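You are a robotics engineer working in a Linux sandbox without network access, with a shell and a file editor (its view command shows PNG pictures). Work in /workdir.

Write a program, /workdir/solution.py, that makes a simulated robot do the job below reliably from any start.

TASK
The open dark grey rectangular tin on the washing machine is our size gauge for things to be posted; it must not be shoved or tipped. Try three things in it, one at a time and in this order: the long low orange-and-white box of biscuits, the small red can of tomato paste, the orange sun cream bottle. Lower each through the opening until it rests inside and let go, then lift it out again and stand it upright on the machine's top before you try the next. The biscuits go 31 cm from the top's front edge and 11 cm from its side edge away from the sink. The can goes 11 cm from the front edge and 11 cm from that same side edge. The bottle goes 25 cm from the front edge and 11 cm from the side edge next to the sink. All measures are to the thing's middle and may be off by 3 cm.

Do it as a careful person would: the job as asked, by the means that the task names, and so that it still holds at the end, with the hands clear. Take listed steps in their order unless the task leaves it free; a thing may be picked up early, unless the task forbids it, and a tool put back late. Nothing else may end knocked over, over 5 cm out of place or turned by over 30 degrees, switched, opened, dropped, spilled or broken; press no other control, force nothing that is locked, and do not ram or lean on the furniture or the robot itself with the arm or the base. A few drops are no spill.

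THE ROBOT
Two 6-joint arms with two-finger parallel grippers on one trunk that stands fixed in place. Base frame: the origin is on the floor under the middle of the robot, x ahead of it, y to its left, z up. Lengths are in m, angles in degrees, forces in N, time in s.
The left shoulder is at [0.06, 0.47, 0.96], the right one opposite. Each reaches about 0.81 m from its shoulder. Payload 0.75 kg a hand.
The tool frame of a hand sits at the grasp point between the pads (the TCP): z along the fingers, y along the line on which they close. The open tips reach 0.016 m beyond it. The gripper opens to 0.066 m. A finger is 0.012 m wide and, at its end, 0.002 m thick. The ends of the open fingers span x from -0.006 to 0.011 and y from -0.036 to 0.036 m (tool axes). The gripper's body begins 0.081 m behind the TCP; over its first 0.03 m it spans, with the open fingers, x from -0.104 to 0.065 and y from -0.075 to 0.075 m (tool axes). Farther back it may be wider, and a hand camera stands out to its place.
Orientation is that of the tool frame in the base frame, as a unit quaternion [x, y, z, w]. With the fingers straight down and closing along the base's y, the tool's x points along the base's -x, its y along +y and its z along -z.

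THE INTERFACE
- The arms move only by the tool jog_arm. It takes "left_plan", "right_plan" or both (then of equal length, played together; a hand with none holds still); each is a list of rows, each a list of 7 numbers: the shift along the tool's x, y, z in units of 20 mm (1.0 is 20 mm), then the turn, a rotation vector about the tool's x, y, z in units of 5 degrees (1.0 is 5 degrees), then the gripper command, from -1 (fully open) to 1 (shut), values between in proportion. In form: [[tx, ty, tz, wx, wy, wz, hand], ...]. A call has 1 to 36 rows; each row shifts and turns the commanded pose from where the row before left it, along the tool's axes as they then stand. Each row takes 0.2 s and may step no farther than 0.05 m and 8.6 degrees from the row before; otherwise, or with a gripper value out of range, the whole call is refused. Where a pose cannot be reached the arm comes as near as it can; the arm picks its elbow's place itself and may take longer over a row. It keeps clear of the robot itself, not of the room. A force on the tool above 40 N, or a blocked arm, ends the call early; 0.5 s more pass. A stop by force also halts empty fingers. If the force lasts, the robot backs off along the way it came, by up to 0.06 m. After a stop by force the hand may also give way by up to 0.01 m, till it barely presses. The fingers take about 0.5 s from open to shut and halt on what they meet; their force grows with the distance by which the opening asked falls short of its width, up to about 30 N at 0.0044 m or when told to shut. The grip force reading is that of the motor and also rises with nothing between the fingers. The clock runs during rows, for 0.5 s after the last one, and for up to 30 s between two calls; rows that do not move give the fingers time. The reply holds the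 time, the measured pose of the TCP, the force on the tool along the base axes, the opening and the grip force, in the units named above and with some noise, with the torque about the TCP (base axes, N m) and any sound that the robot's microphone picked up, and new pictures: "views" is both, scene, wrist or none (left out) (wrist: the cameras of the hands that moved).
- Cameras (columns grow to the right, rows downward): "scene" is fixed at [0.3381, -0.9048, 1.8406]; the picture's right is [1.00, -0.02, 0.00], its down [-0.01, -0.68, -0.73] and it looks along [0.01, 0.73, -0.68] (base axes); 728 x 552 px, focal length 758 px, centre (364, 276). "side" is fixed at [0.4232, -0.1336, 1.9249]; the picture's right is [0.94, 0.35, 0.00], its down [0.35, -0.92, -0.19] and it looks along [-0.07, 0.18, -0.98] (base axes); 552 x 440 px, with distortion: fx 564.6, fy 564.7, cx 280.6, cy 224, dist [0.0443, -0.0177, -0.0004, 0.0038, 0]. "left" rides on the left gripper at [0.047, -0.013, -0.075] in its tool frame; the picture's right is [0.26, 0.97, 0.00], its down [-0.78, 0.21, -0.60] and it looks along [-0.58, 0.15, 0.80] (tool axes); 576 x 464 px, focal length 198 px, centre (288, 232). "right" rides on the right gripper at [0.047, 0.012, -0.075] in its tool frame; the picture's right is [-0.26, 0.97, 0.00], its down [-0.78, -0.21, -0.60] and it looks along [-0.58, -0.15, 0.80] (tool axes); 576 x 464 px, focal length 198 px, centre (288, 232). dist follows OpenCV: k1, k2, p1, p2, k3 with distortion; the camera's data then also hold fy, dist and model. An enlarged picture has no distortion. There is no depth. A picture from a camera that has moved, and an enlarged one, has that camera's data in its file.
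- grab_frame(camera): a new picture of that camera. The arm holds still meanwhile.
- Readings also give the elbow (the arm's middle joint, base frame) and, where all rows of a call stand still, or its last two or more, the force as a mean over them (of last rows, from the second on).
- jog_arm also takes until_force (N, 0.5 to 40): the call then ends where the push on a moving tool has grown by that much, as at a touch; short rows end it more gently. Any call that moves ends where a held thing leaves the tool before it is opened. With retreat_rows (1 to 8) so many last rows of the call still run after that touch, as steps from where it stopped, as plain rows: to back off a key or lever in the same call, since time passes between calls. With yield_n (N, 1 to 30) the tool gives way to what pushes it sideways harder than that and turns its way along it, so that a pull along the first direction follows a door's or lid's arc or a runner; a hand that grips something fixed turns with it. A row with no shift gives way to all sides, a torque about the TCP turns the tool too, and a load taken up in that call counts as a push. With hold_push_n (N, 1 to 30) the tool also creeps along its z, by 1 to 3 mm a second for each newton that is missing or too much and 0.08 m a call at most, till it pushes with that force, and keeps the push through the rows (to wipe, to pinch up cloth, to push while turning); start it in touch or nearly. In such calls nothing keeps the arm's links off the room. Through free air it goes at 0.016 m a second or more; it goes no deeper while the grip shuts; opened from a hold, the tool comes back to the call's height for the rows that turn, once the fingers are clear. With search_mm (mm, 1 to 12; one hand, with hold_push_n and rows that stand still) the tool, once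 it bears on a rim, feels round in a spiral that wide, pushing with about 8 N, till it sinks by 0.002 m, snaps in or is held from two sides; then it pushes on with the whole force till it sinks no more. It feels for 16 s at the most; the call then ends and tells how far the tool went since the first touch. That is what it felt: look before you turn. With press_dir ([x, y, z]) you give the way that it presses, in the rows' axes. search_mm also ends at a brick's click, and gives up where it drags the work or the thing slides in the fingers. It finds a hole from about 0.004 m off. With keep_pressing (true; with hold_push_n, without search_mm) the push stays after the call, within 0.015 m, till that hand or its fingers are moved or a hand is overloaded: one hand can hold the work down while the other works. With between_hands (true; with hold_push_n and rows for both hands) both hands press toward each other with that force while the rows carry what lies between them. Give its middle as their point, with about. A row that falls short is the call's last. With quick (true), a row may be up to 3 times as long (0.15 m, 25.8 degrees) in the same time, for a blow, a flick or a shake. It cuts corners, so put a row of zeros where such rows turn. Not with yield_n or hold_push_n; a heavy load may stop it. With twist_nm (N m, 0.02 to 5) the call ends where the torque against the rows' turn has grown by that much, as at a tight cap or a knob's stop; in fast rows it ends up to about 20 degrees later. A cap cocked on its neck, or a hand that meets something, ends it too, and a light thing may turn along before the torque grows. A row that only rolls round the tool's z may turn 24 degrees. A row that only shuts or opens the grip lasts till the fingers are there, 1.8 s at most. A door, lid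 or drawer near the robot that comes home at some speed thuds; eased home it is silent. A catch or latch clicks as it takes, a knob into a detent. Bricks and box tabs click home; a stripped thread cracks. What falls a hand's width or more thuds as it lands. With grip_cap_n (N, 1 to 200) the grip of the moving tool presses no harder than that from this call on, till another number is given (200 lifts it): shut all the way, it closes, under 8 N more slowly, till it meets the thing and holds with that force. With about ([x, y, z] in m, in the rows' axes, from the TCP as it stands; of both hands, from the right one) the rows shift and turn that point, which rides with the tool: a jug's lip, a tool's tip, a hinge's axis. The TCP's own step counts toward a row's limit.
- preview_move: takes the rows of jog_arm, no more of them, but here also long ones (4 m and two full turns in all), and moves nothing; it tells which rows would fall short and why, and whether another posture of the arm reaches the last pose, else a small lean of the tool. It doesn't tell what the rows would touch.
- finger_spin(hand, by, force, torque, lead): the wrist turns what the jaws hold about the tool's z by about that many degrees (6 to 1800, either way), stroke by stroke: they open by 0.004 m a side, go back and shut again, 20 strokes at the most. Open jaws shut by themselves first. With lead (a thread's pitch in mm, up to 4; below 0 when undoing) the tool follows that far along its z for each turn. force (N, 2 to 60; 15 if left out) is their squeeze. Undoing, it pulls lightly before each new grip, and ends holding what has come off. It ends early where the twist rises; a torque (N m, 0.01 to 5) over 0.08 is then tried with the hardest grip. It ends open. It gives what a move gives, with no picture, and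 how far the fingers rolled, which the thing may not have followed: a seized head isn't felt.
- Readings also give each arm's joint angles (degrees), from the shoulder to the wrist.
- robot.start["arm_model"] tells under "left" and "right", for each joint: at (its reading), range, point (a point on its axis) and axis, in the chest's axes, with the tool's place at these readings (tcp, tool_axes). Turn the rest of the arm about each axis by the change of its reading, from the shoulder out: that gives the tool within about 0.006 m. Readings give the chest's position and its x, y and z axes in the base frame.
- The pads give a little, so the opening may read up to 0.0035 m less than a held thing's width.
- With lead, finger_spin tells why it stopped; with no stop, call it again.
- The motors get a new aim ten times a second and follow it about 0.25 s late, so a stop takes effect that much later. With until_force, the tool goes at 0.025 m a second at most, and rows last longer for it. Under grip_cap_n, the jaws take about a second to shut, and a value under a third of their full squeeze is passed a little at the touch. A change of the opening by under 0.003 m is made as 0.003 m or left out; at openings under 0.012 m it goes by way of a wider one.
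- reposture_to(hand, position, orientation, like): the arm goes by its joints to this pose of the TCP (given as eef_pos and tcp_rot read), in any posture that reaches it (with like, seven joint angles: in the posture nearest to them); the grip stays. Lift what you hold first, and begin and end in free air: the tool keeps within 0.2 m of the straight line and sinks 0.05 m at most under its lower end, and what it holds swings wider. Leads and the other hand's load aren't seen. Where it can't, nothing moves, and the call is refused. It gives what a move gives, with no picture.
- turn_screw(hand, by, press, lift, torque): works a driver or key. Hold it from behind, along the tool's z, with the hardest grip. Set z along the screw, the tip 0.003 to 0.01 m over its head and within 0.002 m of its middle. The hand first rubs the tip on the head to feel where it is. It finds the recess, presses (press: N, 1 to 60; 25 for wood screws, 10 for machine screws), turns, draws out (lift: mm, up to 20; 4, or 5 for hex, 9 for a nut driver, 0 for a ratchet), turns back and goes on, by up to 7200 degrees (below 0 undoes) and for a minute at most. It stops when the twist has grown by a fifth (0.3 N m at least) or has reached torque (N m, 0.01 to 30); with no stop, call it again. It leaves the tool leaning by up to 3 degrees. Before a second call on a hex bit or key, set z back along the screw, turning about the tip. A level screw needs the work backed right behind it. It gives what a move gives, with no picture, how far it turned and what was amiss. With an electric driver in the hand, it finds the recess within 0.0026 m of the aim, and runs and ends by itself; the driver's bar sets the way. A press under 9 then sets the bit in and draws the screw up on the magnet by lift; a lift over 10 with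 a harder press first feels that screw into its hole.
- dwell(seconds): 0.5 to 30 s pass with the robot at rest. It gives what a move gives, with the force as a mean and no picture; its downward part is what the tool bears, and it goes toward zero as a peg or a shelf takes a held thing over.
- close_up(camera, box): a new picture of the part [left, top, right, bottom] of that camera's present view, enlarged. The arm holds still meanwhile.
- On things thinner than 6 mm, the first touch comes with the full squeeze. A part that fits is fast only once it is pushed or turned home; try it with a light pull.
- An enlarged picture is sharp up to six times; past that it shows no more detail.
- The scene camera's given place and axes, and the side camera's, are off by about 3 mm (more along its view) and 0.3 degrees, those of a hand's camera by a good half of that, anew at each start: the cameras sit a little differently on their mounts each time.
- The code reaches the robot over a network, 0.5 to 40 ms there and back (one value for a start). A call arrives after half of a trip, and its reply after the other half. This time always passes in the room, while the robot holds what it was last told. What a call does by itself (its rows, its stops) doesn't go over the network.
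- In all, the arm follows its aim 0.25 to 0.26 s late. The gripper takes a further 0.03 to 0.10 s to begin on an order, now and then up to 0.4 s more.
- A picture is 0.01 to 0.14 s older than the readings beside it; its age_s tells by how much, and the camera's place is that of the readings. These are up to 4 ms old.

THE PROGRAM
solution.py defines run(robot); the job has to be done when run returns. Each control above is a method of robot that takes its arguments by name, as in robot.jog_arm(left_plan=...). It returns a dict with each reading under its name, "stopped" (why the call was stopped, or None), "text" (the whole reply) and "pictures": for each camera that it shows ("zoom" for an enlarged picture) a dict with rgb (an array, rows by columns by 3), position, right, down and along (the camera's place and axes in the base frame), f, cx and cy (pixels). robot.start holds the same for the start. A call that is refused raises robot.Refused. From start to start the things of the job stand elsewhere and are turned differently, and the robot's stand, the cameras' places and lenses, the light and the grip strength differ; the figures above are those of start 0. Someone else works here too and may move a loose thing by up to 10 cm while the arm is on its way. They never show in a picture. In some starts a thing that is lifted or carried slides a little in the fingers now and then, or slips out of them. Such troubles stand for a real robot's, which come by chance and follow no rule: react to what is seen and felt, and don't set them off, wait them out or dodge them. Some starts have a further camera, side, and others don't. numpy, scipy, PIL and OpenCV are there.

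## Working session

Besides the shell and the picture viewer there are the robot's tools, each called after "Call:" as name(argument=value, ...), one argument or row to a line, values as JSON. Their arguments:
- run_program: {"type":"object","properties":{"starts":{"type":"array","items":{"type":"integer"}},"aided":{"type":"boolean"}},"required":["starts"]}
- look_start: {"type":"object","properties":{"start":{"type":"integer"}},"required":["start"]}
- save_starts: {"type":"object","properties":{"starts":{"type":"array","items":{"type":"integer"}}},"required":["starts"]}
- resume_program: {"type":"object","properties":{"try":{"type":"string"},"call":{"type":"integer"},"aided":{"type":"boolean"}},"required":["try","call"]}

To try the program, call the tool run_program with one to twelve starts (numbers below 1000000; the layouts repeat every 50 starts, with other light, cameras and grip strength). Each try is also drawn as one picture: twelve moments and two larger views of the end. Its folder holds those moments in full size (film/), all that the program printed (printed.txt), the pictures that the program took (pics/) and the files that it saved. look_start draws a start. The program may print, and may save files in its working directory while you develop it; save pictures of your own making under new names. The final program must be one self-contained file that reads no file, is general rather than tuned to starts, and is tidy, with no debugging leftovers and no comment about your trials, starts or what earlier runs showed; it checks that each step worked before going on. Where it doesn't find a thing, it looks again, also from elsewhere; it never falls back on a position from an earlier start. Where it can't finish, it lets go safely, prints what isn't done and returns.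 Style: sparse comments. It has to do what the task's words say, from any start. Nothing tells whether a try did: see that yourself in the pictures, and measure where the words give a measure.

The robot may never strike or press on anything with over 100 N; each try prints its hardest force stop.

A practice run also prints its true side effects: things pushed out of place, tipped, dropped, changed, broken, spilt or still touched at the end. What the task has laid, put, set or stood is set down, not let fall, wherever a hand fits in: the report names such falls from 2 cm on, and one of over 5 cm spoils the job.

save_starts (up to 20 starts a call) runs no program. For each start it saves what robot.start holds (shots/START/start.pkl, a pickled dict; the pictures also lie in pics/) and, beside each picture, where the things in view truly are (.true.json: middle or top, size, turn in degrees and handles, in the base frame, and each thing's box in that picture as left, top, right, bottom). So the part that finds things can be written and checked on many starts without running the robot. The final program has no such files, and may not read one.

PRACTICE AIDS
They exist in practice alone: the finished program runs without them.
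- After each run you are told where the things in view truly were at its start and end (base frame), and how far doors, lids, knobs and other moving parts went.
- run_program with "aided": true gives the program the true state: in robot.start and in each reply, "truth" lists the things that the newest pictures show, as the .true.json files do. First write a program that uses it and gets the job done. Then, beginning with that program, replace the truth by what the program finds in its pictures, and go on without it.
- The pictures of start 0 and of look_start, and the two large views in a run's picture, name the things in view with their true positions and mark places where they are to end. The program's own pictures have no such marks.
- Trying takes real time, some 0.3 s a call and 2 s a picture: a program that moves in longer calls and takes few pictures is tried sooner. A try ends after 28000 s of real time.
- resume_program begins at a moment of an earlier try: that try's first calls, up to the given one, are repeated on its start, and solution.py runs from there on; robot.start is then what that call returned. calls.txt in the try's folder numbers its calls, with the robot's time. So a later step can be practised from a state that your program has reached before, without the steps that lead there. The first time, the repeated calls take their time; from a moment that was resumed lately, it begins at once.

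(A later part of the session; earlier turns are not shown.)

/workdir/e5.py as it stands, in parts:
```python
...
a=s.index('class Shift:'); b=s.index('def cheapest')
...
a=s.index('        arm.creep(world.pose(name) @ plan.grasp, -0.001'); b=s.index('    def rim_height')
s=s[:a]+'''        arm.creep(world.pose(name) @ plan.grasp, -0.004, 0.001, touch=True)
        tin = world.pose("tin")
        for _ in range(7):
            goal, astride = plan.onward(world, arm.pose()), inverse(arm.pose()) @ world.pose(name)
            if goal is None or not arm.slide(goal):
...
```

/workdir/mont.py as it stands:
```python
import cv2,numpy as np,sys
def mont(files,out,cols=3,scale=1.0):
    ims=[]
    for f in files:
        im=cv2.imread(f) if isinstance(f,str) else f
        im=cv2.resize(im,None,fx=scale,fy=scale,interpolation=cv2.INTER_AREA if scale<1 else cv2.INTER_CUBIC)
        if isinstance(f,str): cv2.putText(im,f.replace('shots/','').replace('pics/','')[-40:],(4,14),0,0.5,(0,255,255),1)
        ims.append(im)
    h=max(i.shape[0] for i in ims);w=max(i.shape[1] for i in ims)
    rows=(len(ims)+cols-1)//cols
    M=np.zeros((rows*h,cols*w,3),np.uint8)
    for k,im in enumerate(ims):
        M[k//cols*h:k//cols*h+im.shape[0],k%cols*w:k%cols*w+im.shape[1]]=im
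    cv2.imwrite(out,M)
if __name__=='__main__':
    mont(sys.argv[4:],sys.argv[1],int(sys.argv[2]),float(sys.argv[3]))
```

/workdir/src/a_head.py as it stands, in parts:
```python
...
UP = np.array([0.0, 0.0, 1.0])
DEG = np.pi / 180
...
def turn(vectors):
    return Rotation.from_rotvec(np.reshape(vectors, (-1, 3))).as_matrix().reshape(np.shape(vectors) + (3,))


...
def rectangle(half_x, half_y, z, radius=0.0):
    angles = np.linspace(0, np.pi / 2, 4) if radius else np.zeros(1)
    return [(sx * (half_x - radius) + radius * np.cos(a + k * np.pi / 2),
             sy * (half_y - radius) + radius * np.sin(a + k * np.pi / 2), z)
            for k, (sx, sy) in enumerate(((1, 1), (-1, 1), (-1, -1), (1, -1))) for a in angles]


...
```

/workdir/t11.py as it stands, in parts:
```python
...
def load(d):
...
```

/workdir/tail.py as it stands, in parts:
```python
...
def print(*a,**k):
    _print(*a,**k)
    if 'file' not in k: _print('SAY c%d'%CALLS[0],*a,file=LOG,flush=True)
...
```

Call:
run_program(
  starts=[52,53,55,56,58,59,60,62,63,64,66,67],
)

```text
start 52: the program ran to its end; ended at 516 s after 573 calls; force stops 7, the hardest at 40 N; side effects: none; picture: runs/030_start52/film.png
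truly, at the start (base frame, m): box of biscuits middle [0.466, 0.253, 0.857], turned -90.0 degrees; dark box top [0.489, -0.011, 0.824], turned 97.0 degrees; washer top top [0.504, 0.024, 0.82], turned -180.0 degrees; tin middle [0.545, -0.165, 0.855], turned 95.0 degrees; sun cream bottle middle [0.385, -0.181, 0.895], turned 127.0 degrees; biscuit tin middle [0.489, -0.011, 0.87], turned 97.0 degrees; washing machine programme dial middle [0.248, 0.01, 0.724], turned to 0.0 degrees (shut 0.0, open 315.0); washing machine soap drawer middle [0.323, 0.202, 0.714], slid to 0.0 (shut 0.0, open 0.15); washing machine cold wash key middle [0.258, -0.107, 0.695], slid to -0.0 (shut 0.0, open 0.003); washing machine no-spin key middle [0.258, -0.144, 0.695], slid to -0.0 (shut 0.0, open 0.003); washing machine start key middle [0.258, -0.179, 0.695], slid to -0.0 (shut 0.0, open 0.003); washing machine power key middle [0.258, -0.216, 0.695], slid to -0.0 (shut 0.0, open 0.003)
truly, at the end (base frame, m): box of biscuits middle [0.574, 0.211, 0.857], turned -25.0 degrees; dark box top [0.489, -0.011, 0.824], turned 97.0 degrees; washer top top [0.504, 0.024, 0.82], turned -180.0 degrees; tin middle [0.375, 0.21, 0.855], turned 67.0 degrees; sun cream bottle middle [0.514, -0.153, 0.895], turned 130.0 degrees
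truly, parts that move: washing machine programme dial turns from 0 (shut) to 315 (open) degrees: 0 at the start, 0 to 0 on the way, 0 at the end; washing machine soap drawer slides from 0 (shut) to 150 (open) mm: 0 at the start, 0 to 0 on the way, 0 at the end; washing machine cold wash key slides from 0 (shut) to 3 (open) mm: -0 at the start, -0 to -0 on the way, -0 at the end; washing machine no-spin key slides from 0 (shut) to 3 (open) mm: -0 at the start, -0 to -0 on the way, -0 at the end; washing machine start key slides from 0 (shut) to 3 (open) mm: -0 at the start, -0 to -0 on the way, -0 at the end; washing machine power key slides from 0 (shut) to 3 (open) mm: -0 at the start, -0 to -0 on the way, -0 at the end; washer water valve turns from 0 (shut) to 90 (open) degrees: 90 at the start, 90 to 90 on the way, 90 at the end; drinking water tap lever turns from 0 (shut) to 80 (open) degrees: 0 at the start, 0 to 0 on the way, 0 at the end
All three were tried in the tin and stand at their places.

start 53: the program ran to its end; ended at 645 s after 524 calls; force stops 2, the hardest at 40 N; side effects: none; picture: runs/030_start53/film.png
truly, at the start (base frame, m): box of biscuits middle [0.469, 0.282, 0.857], turned -90.0 degrees; dark box top [0.413, 0.047, 0.824], turned -33.0 degrees; washer top top [0.504, 0.074, 0.82], turned 180.0 degrees; tin middle [0.55, -0.175, 0.855], turned 83.0 degrees; sun cream bottle middle [0.286, -0.143, 0.895], turned -110.0 degrees; biscuit tin middle [0.413, 0.047, 0.87], turned -33.0 degrees; washing machine programme dial middle [0.248, 0.059, 0.724], turned to 0.0 degrees (shut 0.0, open 315.0); washing machine soap drawer middle [0.323, 0.252, 0.714], slid to 0.0 (shut 0.0, open 0.15); washing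 machine cold wash key middle [0.258, -0.058, 0.695], slid to -0.0 (shut 0.0, open 0.003); washing machine power key middle [0.258, -0.166, 0.695], slid to -0.0 (shut 0.0, open 0.003); box of cocoa middle [0.66, 0.07, 0.877], turned 180.0 degrees
truly, at the end (base frame, m): box of biscuits middle [0.57, 0.252, 0.857], turned -41.0 degrees; dark box top [0.413, 0.047, 0.824], turned -33.0 degrees; washer top top [0.504, 0.074, 0.82], turned 180.0 degrees; tin middle [0.374, 0.255, 0.855], turned -60.0 degrees; sun cream bottle middle [0.514, -0.106, 0.895], turned -104.0 degrees; biscuit tin middle [0.413, 0.047, 0.87], turned -33.0 degrees
truly, parts that move: washing machine programme dial turns from 0 (shut) to 315 (open) degrees: 0 at the start, 0 to 0 on the way, 0 at the end; washing machine soap drawer slides from 0 (shut) to 150 (open) mm: 0 at the start, 0 to 0 on the way, 0 at the end; washing machine cold wash key slides from 0 (shut) to 3 (open) mm: -0 at the start, -0 to -0 on the way, -0 at the end; washing machine power key slides from 0 (shut) to 3 (open) mm: -0 at the start, -0 to -0 on the way, -0 at the end; drinking water tap lever turns from 0 (shut) to 80 (open) degrees: 0 at the start, 0 to 0 on the way, 0 at the end; washing machine no-spin key slides from 0 (shut) to 3 (open) mm: -0 at the start, -0 to -0 on the way, -0 at the end; washing machine start key slides from 0 (shut) to 3 (open) mm: -0 at the start, -0 to -0 on the way, -0 at the end
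All three were tried in the tin and stand at their places.

start 55: the program ran to its end; ended at 914 s after 807 calls; force stops 1, the hardest at 40 N; side effects: none; picture: runs/030_start55/film.png
truly, at the start (base frame, m): box of biscuits middle [0.47, 0.26, 0.857], turned -90.0 degrees; dark box top [0.473, 0.061, 0.824], turned -31.0 degrees; washer top top [0.554, 0.074, 0.82], turned 180.0 degrees; tin middle [0.53, -0.131, 0.855], turned -146.0 degrees; sun cream bottle middle [0.449, -0.183, 0.895], turned 94.0 degrees; biscuit tin middle [0.473, 0.061, 0.87], turned -31.0 degrees; washing machine soap drawer middle [0.373, 0.252, 0.714], slid to 0.0 (shut 0.0, open 0.15); washing machine programme dial middle [0.298, 0.059, 0.724], turned to 0.0 degrees (shut 0.0, open 315.0); washing machine no-spin key middle [0.308, -0.094, 0.695], slid to -0.0 (shut 0.0, open 0.003); washing machine cold wash key middle [0.308, -0.058, 0.695], slid to -0.0 (shut 0.0, open 0.003); washing machine start key middle [0.308, -0.13, 0.695], slid to -0.0 (shut 0.0, open 0.003); washing machine power key middle [0.308, -0.166, 0.695], slid to -0.0 (shut 0.0, open 0.003)
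truly, at the end (base frame, m): box of biscuits middle [0.623, 0.243, 0.857], turned 6.0 degrees; dark box top [0.467, 0.058, 0.824], turned -27.0 degrees; washer top top [0.554, 0.074, 0.82], turned 180.0 degrees; tin middle [0.424, 0.254, 0.855], turned -17.0 degrees; sun cream bottle middle [0.564, -0.107, 0.895], turned -61.0 degrees
truly, parts that move: washing machine soap drawer slides from 0 (shut) to 150 (open) mm: 0 at the start, 0 to 0 on the way, 0 at the end; washing machine programme dial turns from 0 (shut) to 315 (open) degrees: 0 at the start, 0 to 0 on the way, 0 at the end; washing machine no-spin key slides from 0 (shut) to 3 (open) mm: -0 at the start, -0 to -0 on the way, -0 at the end; washing machine cold wash key slides from 0 (shut) to 3 (open) mm: -0 at the start, -0 to -0 on the way, -0 at the end; washing machine start key slides from 0 (shut) to 3 (open) mm: -0 at the start, -0 to -0 on the way, -0 at the end; washing machine power key slides from 0 (shut) to 3 (open) mm: -0 at the start, -0 to -0 on the way, -0 at the end; drinking water tap lever turns from 0 (shut) to 80 (open) degrees: 0 at the start, 0 to 0 on the way, 0 at the end; washer water valve turns from 0 (shut) to 90 (open) degrees: 90 at the start, 90 to 90 on the way, 90 at the end
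Starting afresh with the bottle: the bottle slipped out of the fingers.
Starting afresh with the bottle: the bottle slipped out of the fingers.
Starting afresh with the bottle: the right hand met something 0.019 m early.
Starting afresh with the bottle: the right hand met something 0.018 m early.
Starting afresh with the bottle: things stand otherwise than planned for.
Starting afresh with the bottle: the bottle slipped out of the fingers.
Starting afresh with the bottle: the bottle slipped out of the fingers.
All three were tried in the tin and stand at their places.

start 56: the program ran to its end; ended at 570 s after 592 calls; force stops 12, the hardest at 40 N; side effects: none; picture: runs/030_start56/film.png
truly, at the start (base frame, m): box of biscuits middle [0.456, 0.246, 0.857], turned -90.0 degrees; dark box top [0.521, 0.05, 0.824], turned 146.0 degrees; washer top top [0.504, 0.074, 0.82], turned 180.0 degrees; tin middle [0.482, -0.189, 0.855], turned -57.0 degrees; sun cream bottle middle [0.338, -0.112, 0.895], turned -138.0 degrees; biscuit tin middle [0.521, 0.05, 0.87], turned 146.0 degrees; washing machine programme dial middle [0.248, 0.059, 0.724], turned to 0.0 degrees (shut 0.0, open 315.0); washing machine cold wash key middle [0.258, -0.058, 0.695], slid to -0.0 (shut 0.0, open 0.003); washing machine no-spin key middle [0.258, -0.094, 0.695], slid to -0.0 (shut 0.0, open 0.003); washing machine soap drawer middle [0.323, 0.252, 0.714], slid to 0.0 (shut 0.0, open 0.15); washing machine start key middle [0.258, -0.13, 0.695], slid to -0.0 (shut 0.0, open 0.003); washing machine power key middle [0.258, -0.166, 0.695], slid to -0.0 (shut 0.0, open 0.003)
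truly, at the end (base frame, m): box of biscuits middle [0.575, 0.26, 0.857], turned -23.0 degrees; dark box top [0.521, 0.05, 0.824], turned 146.0 degrees; washer top top [0.504, 0.074, 0.82], turned 180.0 degrees; tin middle [0.375, 0.258, 0.855], turned 144.0 degrees; sun cream bottle middle [0.516, -0.102, 0.895], turned -115.0 degrees
truly, parts that move: washing machine programme dial turns from 0 (shut) to 315 (open) degrees: 0 at the start, 0 to 0 on the way, 0 at the end; washing machine cold wash key slides from 0 (shut) to 3 (open) mm: -0 at the start, -0 to -0 on the way, -0 at the end; washing machine no-spin key slides from 0 (shut) to 3 (open) mm: -0 at the start, -0 to -0 on the way, -0 at the end; washing machine soap drawer slides from 0 (shut) to 150 (open) mm: 0 at the start, 0 to 0 on the way, 0 at the end; washing machine start key slides from 0 (shut) to 3 (open) mm: -0 at the start, -0 to -0 on the way, -0 at the end; washing machine power key slides from 0 (shut) to 3 (open) mm: -0 at the start, -0 to -0 on the way, -0 at the end; washer water valve turns from 0 (shut) to 90 (open) degrees: 90 at the start, 90 to 90 on the way, 90 at the end; drinking water tap lever turns from 0 (shut) to 80 (open) degrees: 0 at the start, 0 to 0 on the way, 0 at the end
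All three were tried in the tin and stand at their places.

start 58: the program ran to its end; ended at 531 s after 579 calls; force stops 1, the hardest at 40 N; side effects: none; picture: runs/030_start58/film.png
truly, at the start (base frame, m): box of biscuits middle [0.508, 0.274, 0.857], turned -90.0 degrees; dark box top [0.49, 0.035, 0.824], turned 111.0 degrees; washer top top [0.554, 0.074, 0.82], turned 180.0 degrees; tin middle [0.551, -0.16, 0.855], turned -122.0 degrees; sun cream bottle middle [0.373, -0.14, 0.895], turned 134.0 degrees; biscuit tin middle [0.49, 0.035, 0.87], turned 111.0 degrees; washing machine programme dial middle [0.298, 0.059, 0.724], turned to 0.0 degrees (shut 0.0, open 315.0); washing machine no-spin key middle [0.308, -0.094, 0.695], slid to -0.0 (shut 0.0, open 0.003); washing machine cold wash key middle [0.308, -0.058, 0.695], slid to -0.0 (shut 0.0, open 0.003)
truly, at the end (base frame, m): box of biscuits middle [0.624, 0.256, 0.857], turned -33.0 degrees; dark box top [0.491, 0.035, 0.824], turned 111.0 degrees; washer top top [0.554, 0.074, 0.82], turned 180.0 degrees; tin middle [0.425, 0.254, 0.855], turned -96.0 degrees; sun cream bottle middle [0.558, -0.106, 0.895], turned 128.0 degrees
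truly, parts that move: washing machine programme dial turns from 0 (shut) to 315 (open) degrees: 0 at the start, 0 to 0 on the way, 0 at the end; washing machine no-spin key slides from 0 (shut) to 3 (open) mm: -0 at the start, -0 to -0 on the way, -0 at the end; washing machine cold wash key slides from 0 (shut) to 3 (open) mm: -0 at the start, -0 to -0 on the way, -0 at the end; washing machine soap drawer slides from 0 (shut) to 150 (open) mm: 0 at the start, 0 to 0 on the way, 0 at the end; washing machine start key slides from 0 (shut) to 3 (open) mm: -0 at the start, -0 to -0 on the way, -0 at the end; washing machine power key slides from 0 (shut) to 3 (open) mm: -0 at the start, -0 to -0 on the way, -0 at the end; washer water valve turns from 0 (shut) to 90 (open) degrees: 90 at the start, 90 to 90 on the way, 90 at the end; drinking water tap lever turns from 0 (shut) to 80 (open) degrees: 0 at the start, 0 to 0 on the way, 0 at the end
All three were tried in the tin and stand at their places.

start 59: the program ran to its end; ended at 561 s after 562 calls; force stops 0; side effects: none; picture: runs/030_start59/film.png
truly, at the start (base frame, m): box of biscuits middle [0.447, 0.358, 0.857], turned -90.0 degrees; dark box top [0.387, 0.14, 0.824], turned 165.0 degrees; washer top top [0.554, 0.125, 0.82], turned -180.0 degrees; tin middle [0.525, -0.071, 0.855], turned 22.0 degrees; sun cream bottle middle [0.338, -0.124, 0.895], turned 159.0 degrees; biscuit tin middle [0.387, 0.14, 0.87], turned 165.0 degrees; washing machine no-spin key middle [0.308, -0.043, 0.695], slid to -0.0 (shut 0.0, open 0.003); washing machine start key middle [0.308, -0.079, 0.695], slid to -0.0 (shut 0.0, open 0.003); washing machine cold wash key middle [0.308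, -0.007, 0.695], slid to -0.0 (shut 0.0, open 0.003); washing machine power key middle [0.308, -0.115, 0.695], slid to -0.0 (shut 0.0, open 0.003); washing machine programme dial middle [0.298, 0.11, 0.724], turned to 0.0 degrees (shut 0.0, open 315.0); washing machine soap drawer middle [0.373, 0.302, 0.714], slid to 0.0 (shut 0.0, open 0.15)
truly, at the end (base frame, m): box of biscuits middle [0.62, 0.306, 0.857], turned -69.0 degrees; dark box top [0.387, 0.14, 0.824], turned 165.0 degrees; washer top top [0.554, 0.125, 0.82], turned -180.0 degrees; tin middle [0.425, 0.304, 0.855], turned 139.0 degrees; sun cream bottle middle [0.563, -0.056, 0.895], turned 149.0 degrees; biscuit tin middle [0.387, 0.14, 0.87], turned 165.0 degrees
truly, parts that move: washing machine no-spin key slides from 0 (shut) to 3 (open) mm: -0 at the start, -0 to -0 on the way, -0 at the end; washing machine start key slides from 0 (shut) to 3 (open) mm: -0 at the start, -0 to -0 on the way, -0 at the end; washing machine cold wash key slides from 0 (shut) to 3 (open) mm: -0 at the start, -0 to -0 on the way, -0 at the end; washing machine power key slides from 0 (shut) to 3 (open) mm: -0 at the start, -0 to -0 on the way, -0 at the end; washing machine programme dial turns from 0 (shut) to 315 (open) degrees: 0 at the start, 0 to 0 on the way, 0 at the end; washing machine soap drawer slides from 0 (shut) to 150 (open) mm: 0 at the start, 0 to 0 on the way, 0 at the end; drinking water tap lever turns from 0 (shut) to 80 (open) degrees: 0 at the start, 0 to 0 on the way, 0 at the end
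Starting afresh with the can: things stand otherwise than planned for.
All three were tried in the tin and stand at their places.

start 60: the program ran to its end; ended at 498 s after 510 calls; force stops 0; side effects: none; picture: runs/030_start60/film.png
truly, at the start (base frame, m): box of biscuits middle [0.471, 0.279, 0.857], turned -90.0 degrees; dark box top [0.356, 0.085, 0.824], turned 134.0 degrees; washer top top [0.504, 0.074, 0.82], turned 180.0 degrees; tin middle [0.525, -0.188, 0.855], turned 72.0 degrees; sun cream bottle middle [0.342, -0.166, 0.895], turned -151.0 degrees; biscuit tin middle [0.356, 0.085, 0.87], turned 134.0 degrees; washing machine soap drawer middle [0.323, 0.252, 0.714], slid to 0.0 (shut 0.0, open 0.15); washing machine programme dial middle [0.248, 0.059, 0.724], turned to 0.0 degrees (shut 0.0, open 315.0); washing machine cold wash key middle [0.258, -0.058, 0.695], slid to -0.0 (shut 0.0, open 0.003); washing machine no-spin key middle [0.258, -0.094, 0.695], slid to -0.0 (shut 0.0, open 0.003); washing machine start key middle [0.258, -0.13, 0.695], slid to -0.0 (shut 0.0, open 0.003); washing machine power key middle [0.258, -0.166, 0.695], slid to -0.0 (shut 0.0, open 0.003); box of cocoa middle [0.662, 0.07, 0.877], turned 180.0 degrees
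truly, at the end (base frame, m): box of biscuits middle [0.573, 0.252, 0.857], turned 173.0 degrees; dark box top [0.356, 0.085, 0.824], turned 134.0 degrees; washer top top [0.504, 0.074, 0.82], turned 180.0 degrees; tin middle [0.375, 0.255, 0.855], turned -107.0 degrees; sun cream bottle middle [0.512, -0.107, 0.895], turned -80.0 degrees; biscuit tin middle [0.356, 0.085, 0.87], turned 134.0 degrees
truly, parts that move: washing machine soap drawer slides from 0 (shut) to 150 (open) mm: 0 at the start, 0 to 0 on the way, 0 at the end; washing machine programme dial turns from 0 (shut) to 315 (open) degrees: 0 at the start, 0 to 0 on the way, 0 at the end; washing machine cold wash key slides from 0 (shut) to 3 (open) mm: -0 at the start, -0 to -0 on the way, -0 at the end; washing machine no-spin key slides from 0 (shut) to 3 (open) mm: -0 at the start, -0 to -0 on the way, -0 at the end; washing machine start key slides from 0 (shut) to 3 (open) mm: -0 at the start, -0 to -0 on the way, -0 at the end; washing machine power key slides from 0 (shut) to 3 (open) mm: -0 at the start, -0 to -0 on the way, -0 at the end; washer water valve turns from 0 (shut) to 90 (open) degrees: 90 at the start, 90 to 90 on the way, 90 at the end; drinking water tap lever turns from 0 (shut) to 80 (open) degrees: 0 at the start, 0 to 0 on the way, 0 at the end
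All three were tried in the tin and stand at their places.

start 62: the program ran to its end; ended at 556 s after 602 calls; force stops 2, the hardest at 40 N; side effects: none; picture: runs/030_start62/film.png
truly, at the start (base frame, m): box of biscuits middle [0.437, 0.23, 0.857], turned -90.0 degrees; dark box top [0.511, 0.021, 0.824], turned 94.0 degrees; washer top top [0.504, 0.024, 0.82], turned 180.0 degrees; tin middle [0.577, -0.188, 0.855], turned 128.0 degrees; sun cream bottle middle [0.287, -0.162, 0.895], turned 88.0 degrees; biscuit tin middle [0.511, 0.021, 0.87], turned 94.0 degrees; washing machine soap drawer middle [0.323, 0.202, 0.714], slid to 0.0 (shut 0.0, open 0.15); washing machine programme dial middle [0.248, 0.009, 0.724], turned to 0.0 degrees (shut 0.0, open 315.0); washing machine cold wash key middle [0.258, -0.108, 0.695], slid to -0.0 (shut 0.0, open 0.003); washing machine no-spin key middle [0.258, -0.144, 0.695], slid to -0.0 (shut 0.0, open 0.003); washing machine start key middle [0.258, -0.18, 0.695], slid to -0.0 (shut 0.0, open 0.003); washing machine power key middle [0.258, -0.216, 0.695], slid to -0.0 (shut 0.0, open 0.003)
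truly, at the end (base frame, m): box of biscuits middle [0.574, 0.205, 0.857], turned -23.0 degrees; dark box top [0.511, 0.02, 0.824], turned 94.0 degrees; washer top top [0.504, 0.024, 0.82], turned 180.0 degrees; tin middle [0.375, 0.203, 0.855], turned 126.0 degrees; sun cream bottle middle [0.513, -0.152, 0.895], turned 149.0 degrees
truly, parts that move: washing machine soap drawer slides from 0 (shut) to 150 (open) mm: 0 at the start, 0 to 0 on the way, 0 at the end; washing machine programme dial turns from 0 (shut) to 315 (open) degrees: 0 at the start, 0 to 0 on the way, 0 at the end; washing machine cold wash key slides from 0 (shut) to 3 (open) mm: -0 at the start, -0 to -0 on the way, -0 at the end; washing machine no-spin key slides from 0 (shut) to 3 (open) mm: -0 at the start, -0 to -0 on the way, -0 at the end; washing machine start key slides from 0 (shut) to 3 (open) mm: -0 at the start, -0 to -0 on the way, -0 at the end; washing machine power key slides from 0 (shut) to 3 (open) mm: -0 at the start, -0 to -0 on the way, -0 at the end; drinking water tap lever turns from 0 (shut) to 80 (open) degrees: 0 at the start, 0 to 0 on the way, 0 at the end; washer water valve turns from 0 (shut) to 90 (open) degrees: 90 at the start, 90 to 90 on the way, 90 at the end
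Starting afresh with the biscuits: things stand otherwise than planned for.
All three were tried in the tin and stand at their places.

start 63: the program ran to its end; ended at 643 s after 635 calls; force stops 1, the hardest at 40 N; side effects: none; picture: runs/030_start63/film.png
truly, at the start (base frame, m): box of biscuits middle [0.463, 0.288, 0.857], turned -90.0 degrees; dark box top [0.509, 0.038, 0.824], turned -22.0 degrees; tin middle [0.57, -0.1, 0.855], turned -21.0 degrees; sun cream bottle middle [0.288, -0.117, 0.895], turned -54.0 degrees; biscuit tin middle [0.509, 0.038, 0.87], turned -22.0 degrees; washing machine soap drawer middle [0.323, 0.252, 0.714], slid to 0.0 (shut 0.0, open 0.15); washing machine programme dial middle [0.248, 0.059, 0.724], turned to 0.0 degrees (shut 0.0, open 315.0); washing machine no-spin key middle [0.258, -0.094, 0.695], slid to -0.0 (shut 0.0, open 0.003); washing machine cold wash key middle [0.258, -0.058, 0.695], slid to -0.0 (shut 0.0, open 0.003); washing machine start key middle [0.258, -0.13, 0.695], slid to -0.0 (shut 0.0, open 0.003); washing machine power key middle [0.258, -0.166, 0.695], slid to -0.0 (shut 0.0, open 0.003)
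truly, at the end (base frame, m): box of biscuits middle [0.576, 0.254, 0.857], turned -24.0 degrees; dark box top [0.509, 0.038, 0.824], turned -22.0 degrees; tin middle [0.377, 0.255, 0.855], turned -11.0 degrees; sun cream bottle middle [0.515, -0.102, 0.895], turned -45.0 degrees
truly, parts that move: washing machine soap drawer slides from 0 (shut) to 150 (open) mm: 0 at the start, 0 to 0 on the way, 0 at the end; washing machine programme dial turns from 0 (shut) to 315 (open) degrees: 0 at the start, 0 to 0 on the way, 0 at the end; washing machine no-spin key slides from 0 (shut) to 3 (open) mm: -0 at the start, -0 to -0 on the way, -0 at the end; washing machine cold wash key slides from 0 (shut) to 3 (open) mm: -0 at the start, -0 to -0 on the way, -0 at the end; washing machine start key slides from 0 (shut) to 3 (open) mm: -0 at the start, -0 to -0 on the way, -0 at the end; washing machine power key slides from 0 (shut) to 3 (open) mm: -0 at the start, -0 to -0 on the way, -0 at the end; washer water valve turns from 0 (shut) to 90 (open) degrees: 90 at the start, 90 to 90 on the way, 90 at the end; drinking water tap lever turns from 0 (shut) to 80 (open) degrees: 0 at the start, 0 to 0 on the way, 0 at the end
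Putting the bottle back for a new grasp after a slide in the fingers.
Starting afresh with the bottle: the bottle slipped out of the fingers.
All three were tried in the tin and stand at their places.

start 64: the program ran to its end; ended at 660 s after 664 calls; force stops 0; side effects: none; picture: runs/030_start64/film.png
truly, at the start (base frame, m): box of biscuits middle [0.368, 0.269, 0.857], turned -90.0 degrees; dark box top [0.446, 0.073, 0.824], turned 152.0 degrees; washer top top [0.504, 0.074, 0.82], turned 180.0 degrees; tin middle [0.493, -0.093, 0.855], turned -13.0 degrees; sun cream bottle middle [0.322, -0.133, 0.895], turned 27.0 degrees; biscuit tin middle [0.446, 0.073, 0.87], turned 152.0 degrees; washing machine soap drawer middle [0.323, 0.252, 0.714], slid to 0.0 (shut 0.0, open 0.15); washing machine programme dial middle [0.248, 0.059, 0.724], turned to 0.0 degrees (shut 0.0, open 315.0); washing machine start key middle [0.258, -0.13, 0.695], slid to -0.0 (shut 0.0, open 0.003); box of cocoa middle [0.649, 0.07, 0.877], turned 180.0 degrees
truly, at the end (base frame, m): box of biscuits middle [0.572, 0.265, 0.857], turned -50.0 degrees; dark box top [0.446, 0.073, 0.824], turned 152.0 degrees; washer top top [0.504, 0.074, 0.82], turned 180.0 degrees; tin middle [0.375, 0.259, 0.855], turned -88.0 degrees; sun cream bottle middle [0.513, -0.098, 0.895], turned 68.0 degrees
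truly, parts that move: washing machine soap drawer slides from 0 (shut) to 150 (open) mm: 0 at the start, 0 to 0 on the way, 0 at the end; washing machine programme dial turns from 0 (shut) to 315 (open) degrees: 0 at the start, 0 to 0 on the way, 0 at the end; washing machine start key slides from 0 (shut) to 3 (open) mm: -0 at the start, -0 to -0 on the way, -0 at the end; washing machine cold wash key slides from 0 (shut) to 3 (open) mm: -0 at the start, -0 to -0 on the way, -0 at the end; washer water valve turns from 0 (shut) to 90 (open) degrees: 90 at the start, 90 to 90 on the way, 90 at the end; drinking water tap lever turns from 0 (shut) to 80 (open) degrees: 0 at the start, 0 to 0 on the way, 0 at the end
Putting the biscuits back for a new grasp after a slide in the fingers.
Starting afresh with the biscuits: the biscuits slipped out of the fingers.
All three were tried in the tin and stand at their places.

start 66: the program ran to its end; ended at 713 s after 658 calls; force stops 0; side effects: none; picture: runs/030_start66/film.png
truly, at the start (base frame, m): box of biscuits middle [0.477, 0.303, 0.857], turned -90.0 degrees; dark box top [0.341, 0.12, 0.824], turned 120.0 degrees; washer top top [0.504, 0.125, 0.82], turned -180.0 degrees; tin middle [0.419, -0.029, 0.855], turned 13.0 degrees; sun cream bottle middle [0.312, -0.07, 0.895], turned -45.0 degrees; drinking water tap lever middle [0.535, -0.37, 0.926], turned to 0.0 degrees (shut 0.0, open 80.0); biscuit tin middle [0.341, 0.12, 0.87], turned 120.0 degrees; washing machine soap drawer middle [0.323, 0.302, 0.714], slid to 0.0 (shut 0.0, open 0.15)
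truly, at the end (base frame, m): box of biscuits middle [0.575, 0.302, 0.857], turned 172.0 degrees; dark box top [0.341, 0.12, 0.824], turned 120.0 degrees; washer top top [0.504, 0.125, 0.82], turned -180.0 degrees; tin middle [0.374, 0.304, 0.855], turned -41.0 degrees; sun cream bottle middle [0.51, -0.056, 0.895], turned -72.0 degrees; biscuit tin middle [0.341, 0.12, 0.87], turned 120.0 degrees; washing machine programme dial middle [0.248, 0.11, 0.724], turned to 0.0 degrees (shut 0.0, open 315.0)
truly, parts that move: drinking water tap lever turns from 0 (shut) to 80 (open) degrees: 0 at the start, 0 to 0 on the way, 0 at the end; washing machine soap drawer slides from 0 (shut) to 150 (open) mm: 0 at the start, 0 to 0 on the way, 0 at the end; washing machine programme dial turns from 0 (shut) to 315 (open) degrees: 0 at the start, 0 to 0 on the way, 0 at the end; washing machine no-spin key slides from 0 (shut) to 3 (open) mm: -0 at the start, -0 to -0 on the way, -0 at the end; washing machine cold wash key slides from 0 (shut) to 3 (open) mm: -0 at the start, -0 to -0 on the way, -0 at the end; washing machine start key slides from 0 (shut) to 3 (open) mm: -0 at the start, -0 to -0 on the way, -0 at the end; washing machine power key slides from 0 (shut) to 3 (open) mm: -0 at the start, -0 to -0 on the way, -0 at the end; washer water valve turns from 0 (shut) to 90 (open) degrees: 90 at the start, 90 to 90 on the way, 90 at the end
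Starting afresh with the bottle: things stand otherwise than planned for.
Starting afresh with the bottle: things stand otherwise than planned for.
All three were tried in the tin and stand at their places.

start 67: the program ran to its end; ended at 598 s after 627 calls; force stops 6, the hardest at 40 N; side effects: none; picture: runs/030_start67/film.png
truly, at the start (base frame, m): box of biscuits middle [0.392, 0.274, 0.857], turned -90.0 degrees; dark box top [0.508, 0.03, 0.824], turned 118.0 degrees; washer top top [0.504, 0.074, 0.82], turned 180.0 degrees; tin middle [0.522, -0.165, 0.855], turned -60.0 degrees; sun cream bottle middle [0.337, -0.193, 0.895], turned 85.0 degrees; biscuit tin middle [0.508, 0.03, 0.87], turned 118.0 degrees; washing machine soap drawer middle [0.323, 0.252, 0.714], slid to 0.0 (shut 0.0, open 0.15); washing machine programme dial middle [0.248, 0.059, 0.724], turned to 0.0 degrees (shut 0.0, open 315.0); washing machine no-spin key middle [0.258, -0.094, 0.695], slid to -0.0 (shut 0.0, open 0.003); washing machine cold wash key middle [0.258, -0.058, 0.695], slid to -0.0 (shut 0.0, open 0.003); washing machine start key middle [0.258, -0.13, 0.695], slid to -0.0 (shut 0.0, open 0.003); washing machine power key middle [0.258, -0.166, 0.695], slid to -0.0 (shut 0.0, open 0.003); box of cocoa middle [0.666, 0.07, 0.877], turned 180.0 degrees
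truly, at the end (base frame, m): box of biscuits middle [0.576, 0.253, 0.857], turned -24.0 degrees; dark box top [0.508, 0.029, 0.824], turned 118.0 degrees; washer top top [0.504, 0.074, 0.82], turned 180.0 degrees; tin middle [0.376, 0.254, 0.855], turned 71.0 degrees; sun cream bottle middle [0.515, -0.109, 0.895], turned -145.0 degrees
truly, parts that move: washing machine soap drawer slides from 0 (shut) to 150 (open) mm: 0 at the start, 0 to 0 on the way, 0 at the end; washing machine programme dial turns from 0 (shut) to 315 (open) degrees: 0 at the start, 0 to 0 on the way, 0 at the end; washing machine no-spin key slides from 0 (shut) to 3 (open) mm: -0 at the start, -0 to -0 on the way, -0 at the end; washing machine cold wash key slides from 0 (shut) to 3 (open) mm: -0 at the start, -0 to -0 on the way, -0 at the end; washing machine start key slides from 0 (shut) to 3 (open) mm: -0 at the start, -0 to -0 on the way, -0 at the end; washing machine power key slides from 0 (shut) to 3 (open) mm: -0 at the start, -0 to -0 on the way, -0 at the end; drinking water tap lever turns from 0 (shut) to 80 (open) degrees: 0 at the start, 0 to 0 on the way, 0 at the end; washer water valve turns from 0 (shut) to 90 (open) degrees: 90 at the start, 90 to 90 on the way, 90 at the end
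Putting the bottle back for a new grasp after a slide in the fingers.
All three were tried in the tin and stand at their places.
```

View /workdir/runs/030_start55/film.png

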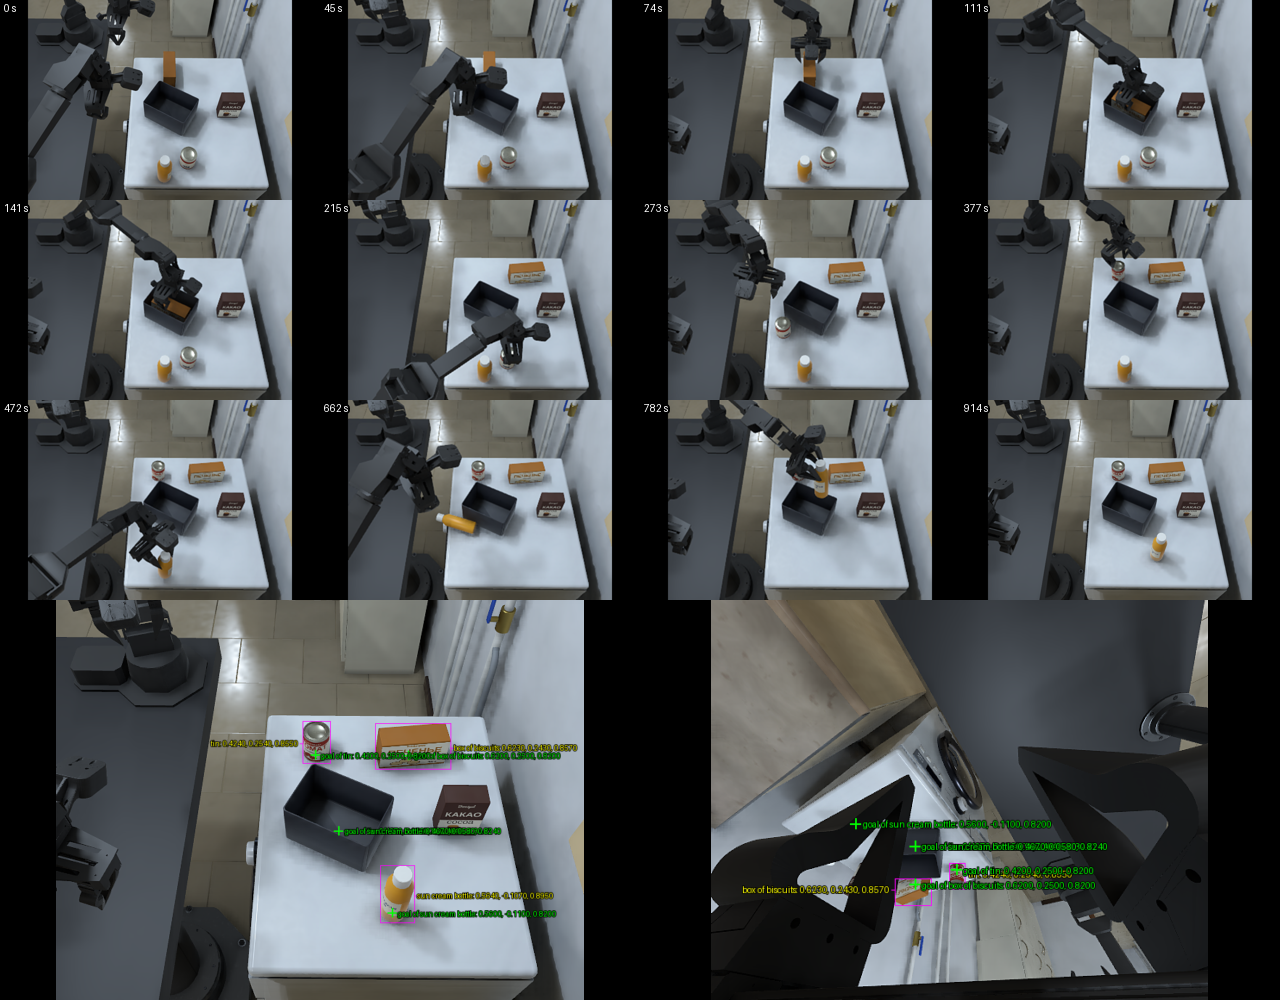

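```bash
cd /workdir; ls runs/030_start55 runs/030_start55/pics | head -30; ls runs/030_start55/pics | wc -l; cat runs/030_start55/printed.txt; tail -5 runs/030_start55/calls.txt | cut -c1-250
```

```text
runs/030_start55:
calls.txt
film
film.png
pics
printed.txt
solution.py

runs/030_start55/pics:
000_left.json
000_left.png
000_right.json
000_right.png
000_scene.json
000_scene.png
000_side.json
000_side.png
005_scene.json
005_scene.png
006_side.json
006_side.png
010_zoom.json
010_zoom.png
011_zoom.json
011_zoom.png
012_left.json
012_left.png
020_zoom.json
020_zoom.png
021_zoom.json
590
Starting afresh with the bottle: the bottle slipped out of the fingers.
Starting afresh with the bottle: the bottle slipped out of the fingers.
Starting afresh with the bottle: the right hand met something 0.019 m early.
Starting afresh with the bottle: the right hand met something 0.018 m early.
Starting afresh with the bottle: things stand otherwise than planned for.
Starting afresh with the bottle: the bottle slipped out of the fingers.
Starting afresh with the bottle: the bottle slipped out of the fingers.
All three were tried in the tin and stand at their places.
803 907.5 s grab_frame
804 913.5 s jog_arm
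805 914.5 s dwell
806 914.5 s close_up
807 914.5 s close_up
```

```bash
cd /workdir && cat > film2.py <<'EOF'
import sys,glob,json,cv2,numpy as np
d=glob.glob('/workdir/runs/%s*'%sys.argv[1])[0]; lo,hi=int(sys.argv[2]),int(sys.argv[3]); which=sys.argv[4] if len(sys.argv)>4 else 'scene'
T={int(l.split()[0]):l.split()[1] for l in open(d+'/calls.txt') if l.split()[0].isdigit()}
ims=[]
for f in sorted(glob.glob(d+'/pics/*.png')):
    k=int(f.split('/')[-1].split('_')[0])
    if not lo<=k<=hi: continue
    j=json.load(open(f[:-4]+'.json')); p=j.get('position') or j['camera']['position']
    kind='hand' if 'zoom' not in f else 'scene' if p[1]<-0.55 else 'side'
    if kind!=which: continue
    im=cv2.resize(cv2.imread(f),(250,200),interpolation=cv2.INTER_AREA); cv2.putText(im,'%d t%s'%(k,T.get(k,'')),(2,14),0,.5,(0,255,255),1); ims.append(im)
n=6
while len(ims)%n: ims.append(np.zeros_like(ims[0]))
cv2.imwrite('/workdir/v/a.png',np.vstack([np.hstack(ims[i:i+n]) for i in range(0,len(ims),n)])); print(len(ims))
EOF
awk '$2>395 && $2<400' runs/030_start55/calls.txt | head -2; awk '$2>780 && $2<785' runs/030_start55/calls.txt | head -2; python3 film2.py 030_start55 440 700
```

```text
406 395.1 s jog_arm
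407 396.1 s dwell
669 781.6 s jog_arm
670 782.6 s dwellTraceback (most recent call last):
  File "/workdir/film2.py", line 14, in <module>
    cv2.imwrite('/workdir/v/a.png',np.vstack([np.hstack(ims[i:i+n]) for i in range(0,len(ims),n)])); print(len(ims))
                                   ~~~~~~~~~^^^^^^^^^^^^^^^^^^^^^^^^^^^^^^^^^^^^^^^^^^^^^^^^^^^^^^
    return _nx.concatenate(arrs, 0, dtype=dtype, casting=casting)
           ~~~~~~~~~~~~~~~^^^^^^^^^^^^^^^^^^^^^^^^^^^^^^^^^^^^^^^
ValueError: need at least one array to concatenate
```

View /workdir/v/a.png

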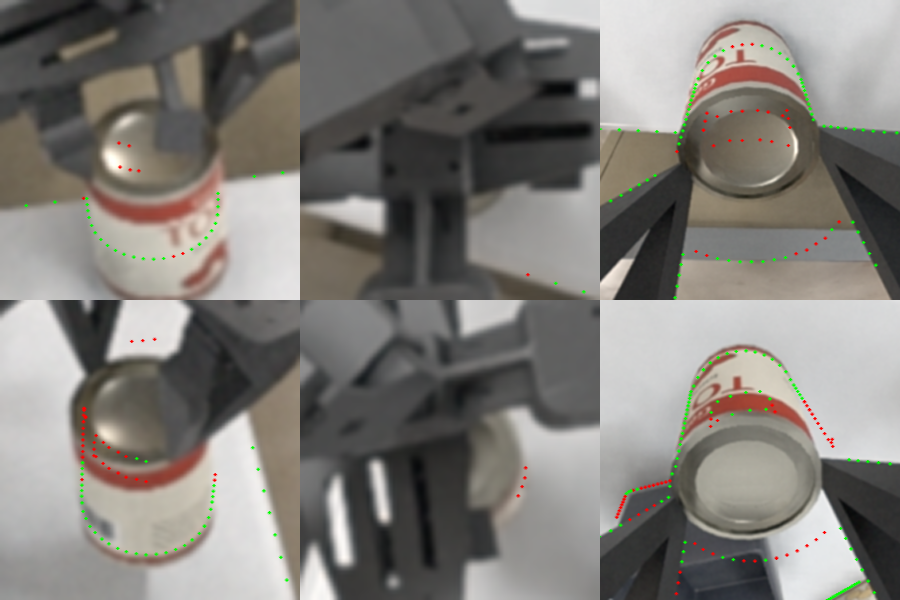

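```bash
cd /workdir && ls runs/030_start55/pics | grep png | tail -60 | tr '\n' ' '; cat runs/030_start55/pics/010_zoom.json | head -c 600; echo; sed -n 1,14p runs/030_start55/calls.txt
```

```text
678_right.png 685_zoom.png 686_zoom.png 687_left.png 692_zoom.png 693_zoom.png 694_left.png 699_zoom.png 700_zoom.png 701_left.png 712_zoom.png 713_zoom.png 714_left.png 719_zoom.png 720_zoom.png 721_left.png 727_zoom.png 728_zoom.png 729_left.png 735_zoom.png 736_zoom.png 737_left.png 743_zoom.png 744_zoom.png 745_left.png 754_zoom.png 755_zoom.png 756_left.png 764_zoom.png 765_zoom.png 766_left.png 773_zoom.png 774_zoom.png 775_right.png 779_zoom.png 780_zoom.png 781_right.png 793_zoom.png 794_zoom.png 795_right.png 807_zoom.png 808_zoom.png 809_right.png 816_zoom.png 817_zoom.png 818_right.png 821_zoom.png 822_zoom.png 823_right.png 831_zoom.png 832_zoom.png 833_right.png 841_zoom.png 842_zoom.png 843_right.png 851_zoom.png 852_zoom.png 853_right.png 856_zoom.png 857_zoom.png {"position": [0.4327, -0.4927, 1.7499], "right": [1.0, 0.0034, 0.0], "down": [0.0028, -0.8292, -0.5589], "along": [-0.0019, 0.5589, -0.8293], "f": 917.9, "cx": 287.4, "cy": 217.9, "age_s": 0.045}
1 3.4 s jog_arm
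2 8.1 s jog_arm
3 9.1 s dwell
4 9.1 s grab_frame
5 9.1 s grab_frame
6 24.8 s jog_arm
7 25.8 s dwell
8 25.8 s close_up
9 25.9 s close_up
10 25.9 s grab_frame
11 31.8 s jog_arm
12 39.5 s jog_arm
13 44.1 s jog_arm
14 45.1 s dwell
```

```bash
cd /workdir && sed -i 's/p\[1\]<-0.55/p[1]<-0.35/' film2.py && python3 film2.py 030_start55 440 770
```

```text
42
```

View /workdir/v/a.png

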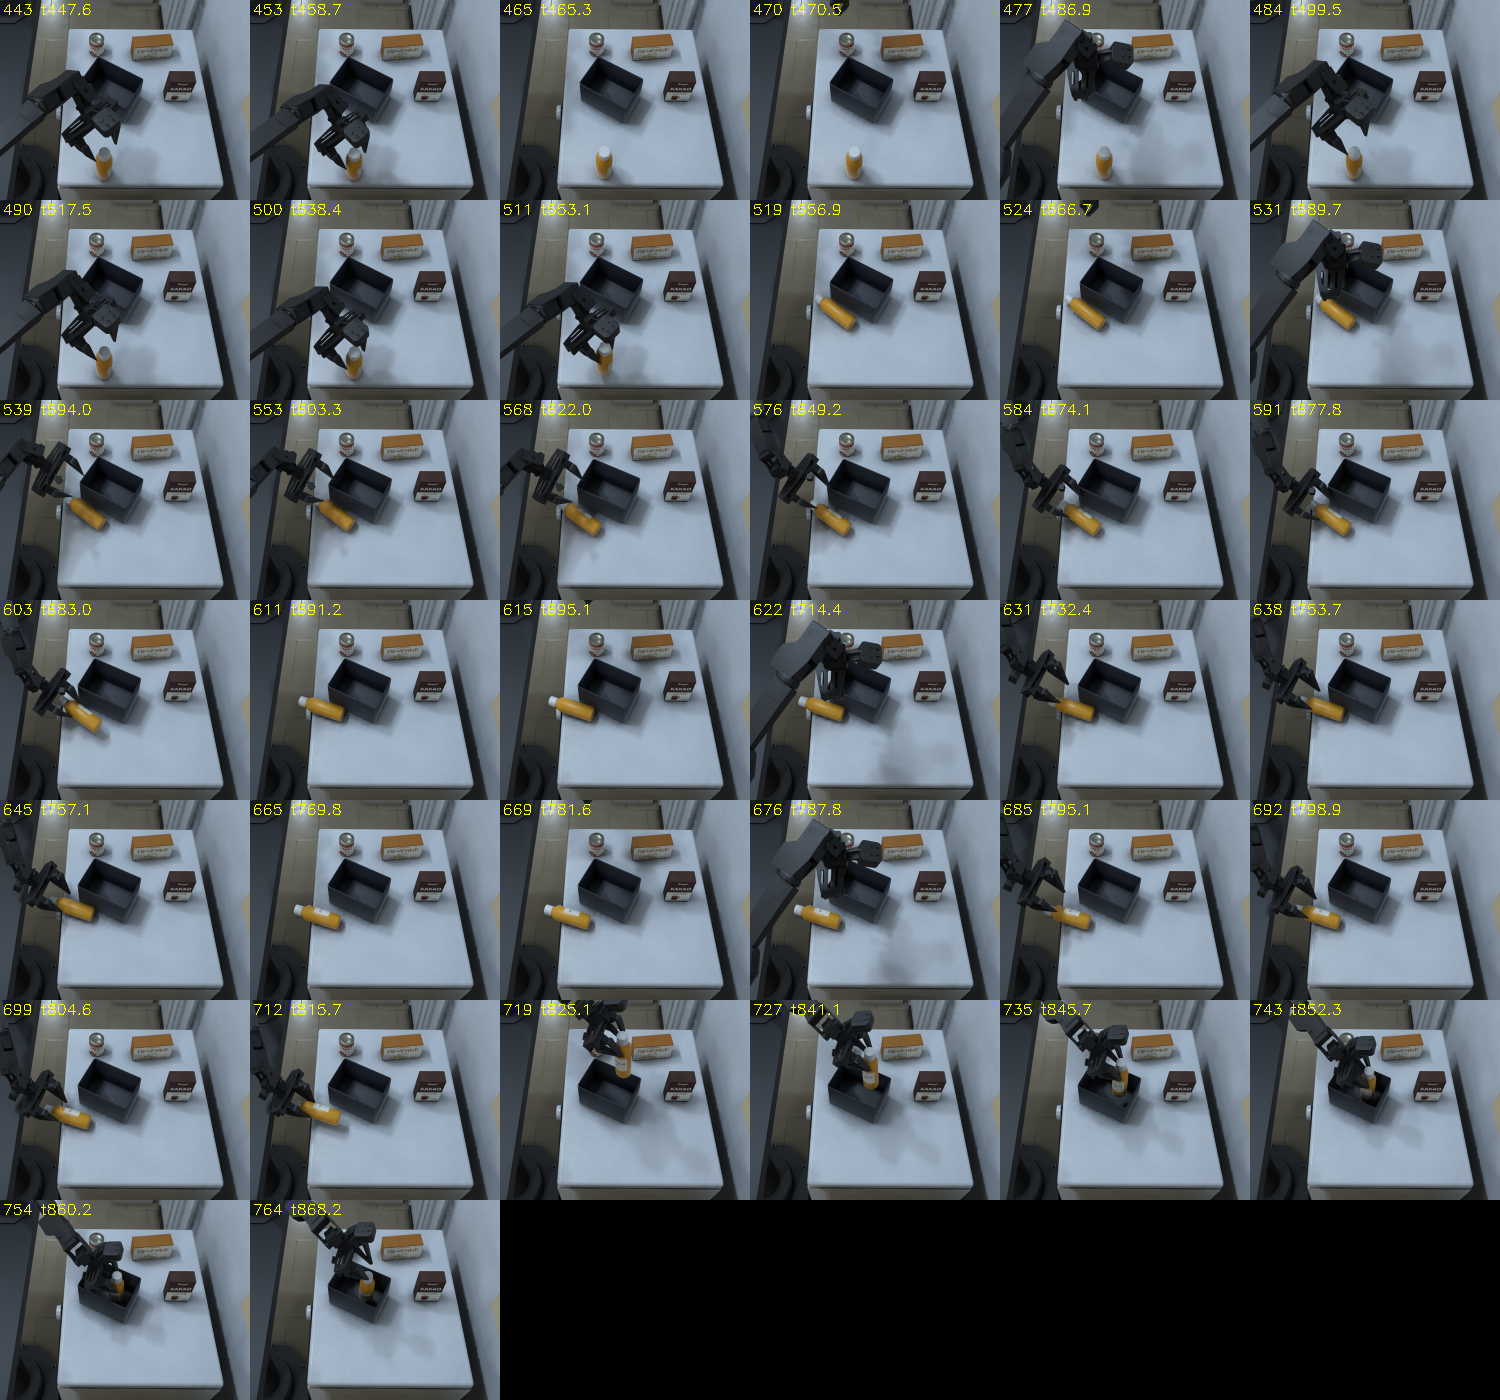

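```bash
cd /workdir && cat > t28.py <<'EOF'
from dev import *
import glob,json,sys
d=glob.glob('/workdir/runs/030_start55')[0]
def pic(f):
    j=json.load(open(f[:-4]+'.json')); j['rgb']=cv2.imread(f)[...,::-1]; return j
fs=[f for f in sorted(glob.glob(d+'/pics/*zoom.png')) if json.load(open(f[:-4]+'.json'))['position'][1]<-.35]
ims=[]
for k in (465,511,519,539,553,568,576,591,603,611,645,665,699,754):
    f=[f for f in fs if int(f.split('/')[-1].split('_')[0])==k][0]; p=pic(f)
    A=np.column_stack([p[a] for a in('right','down','along')]); c=(np.array([.45,.03,.87])-p['position'])@A; u=p['f']*c[:2]/c[2]+(p['cx'],p['cy'])
    im=cv2.resize(cv2.getRectSubPix(np.ascontiguousarray(p['rgb'][...,::-1]),(280,240),tuple(map(float,u))),(364,312),interpolation=cv2.INTER_CUBIC)
    im=(255*(im/255.)**.6).astype(np.uint8)
    for x,y,yaw,col in((.473,.061,-31,(0,255,0)),):
        R=np.array(rectangle(.085,.06,0))@turn(UP*yaw*DEG).T+(x,y,.92); c=(R-p['position'])@A; q=(p['f']*c[:,:2]/c[:,2:]+(p['cx'],p['cy'])-u)*1.3+(182,156)
        cv2.polylines(im,[np.int32(q*8)],True,col,1,cv2.LINE_AA,3)
    cv2.putText(im,str(k),(2,14),0,.5,(0,255,255),1); ims.append(im)
mont(ims,'v/a.png',4)
EOF
python3 t28.py
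```

```text
(no output)
```

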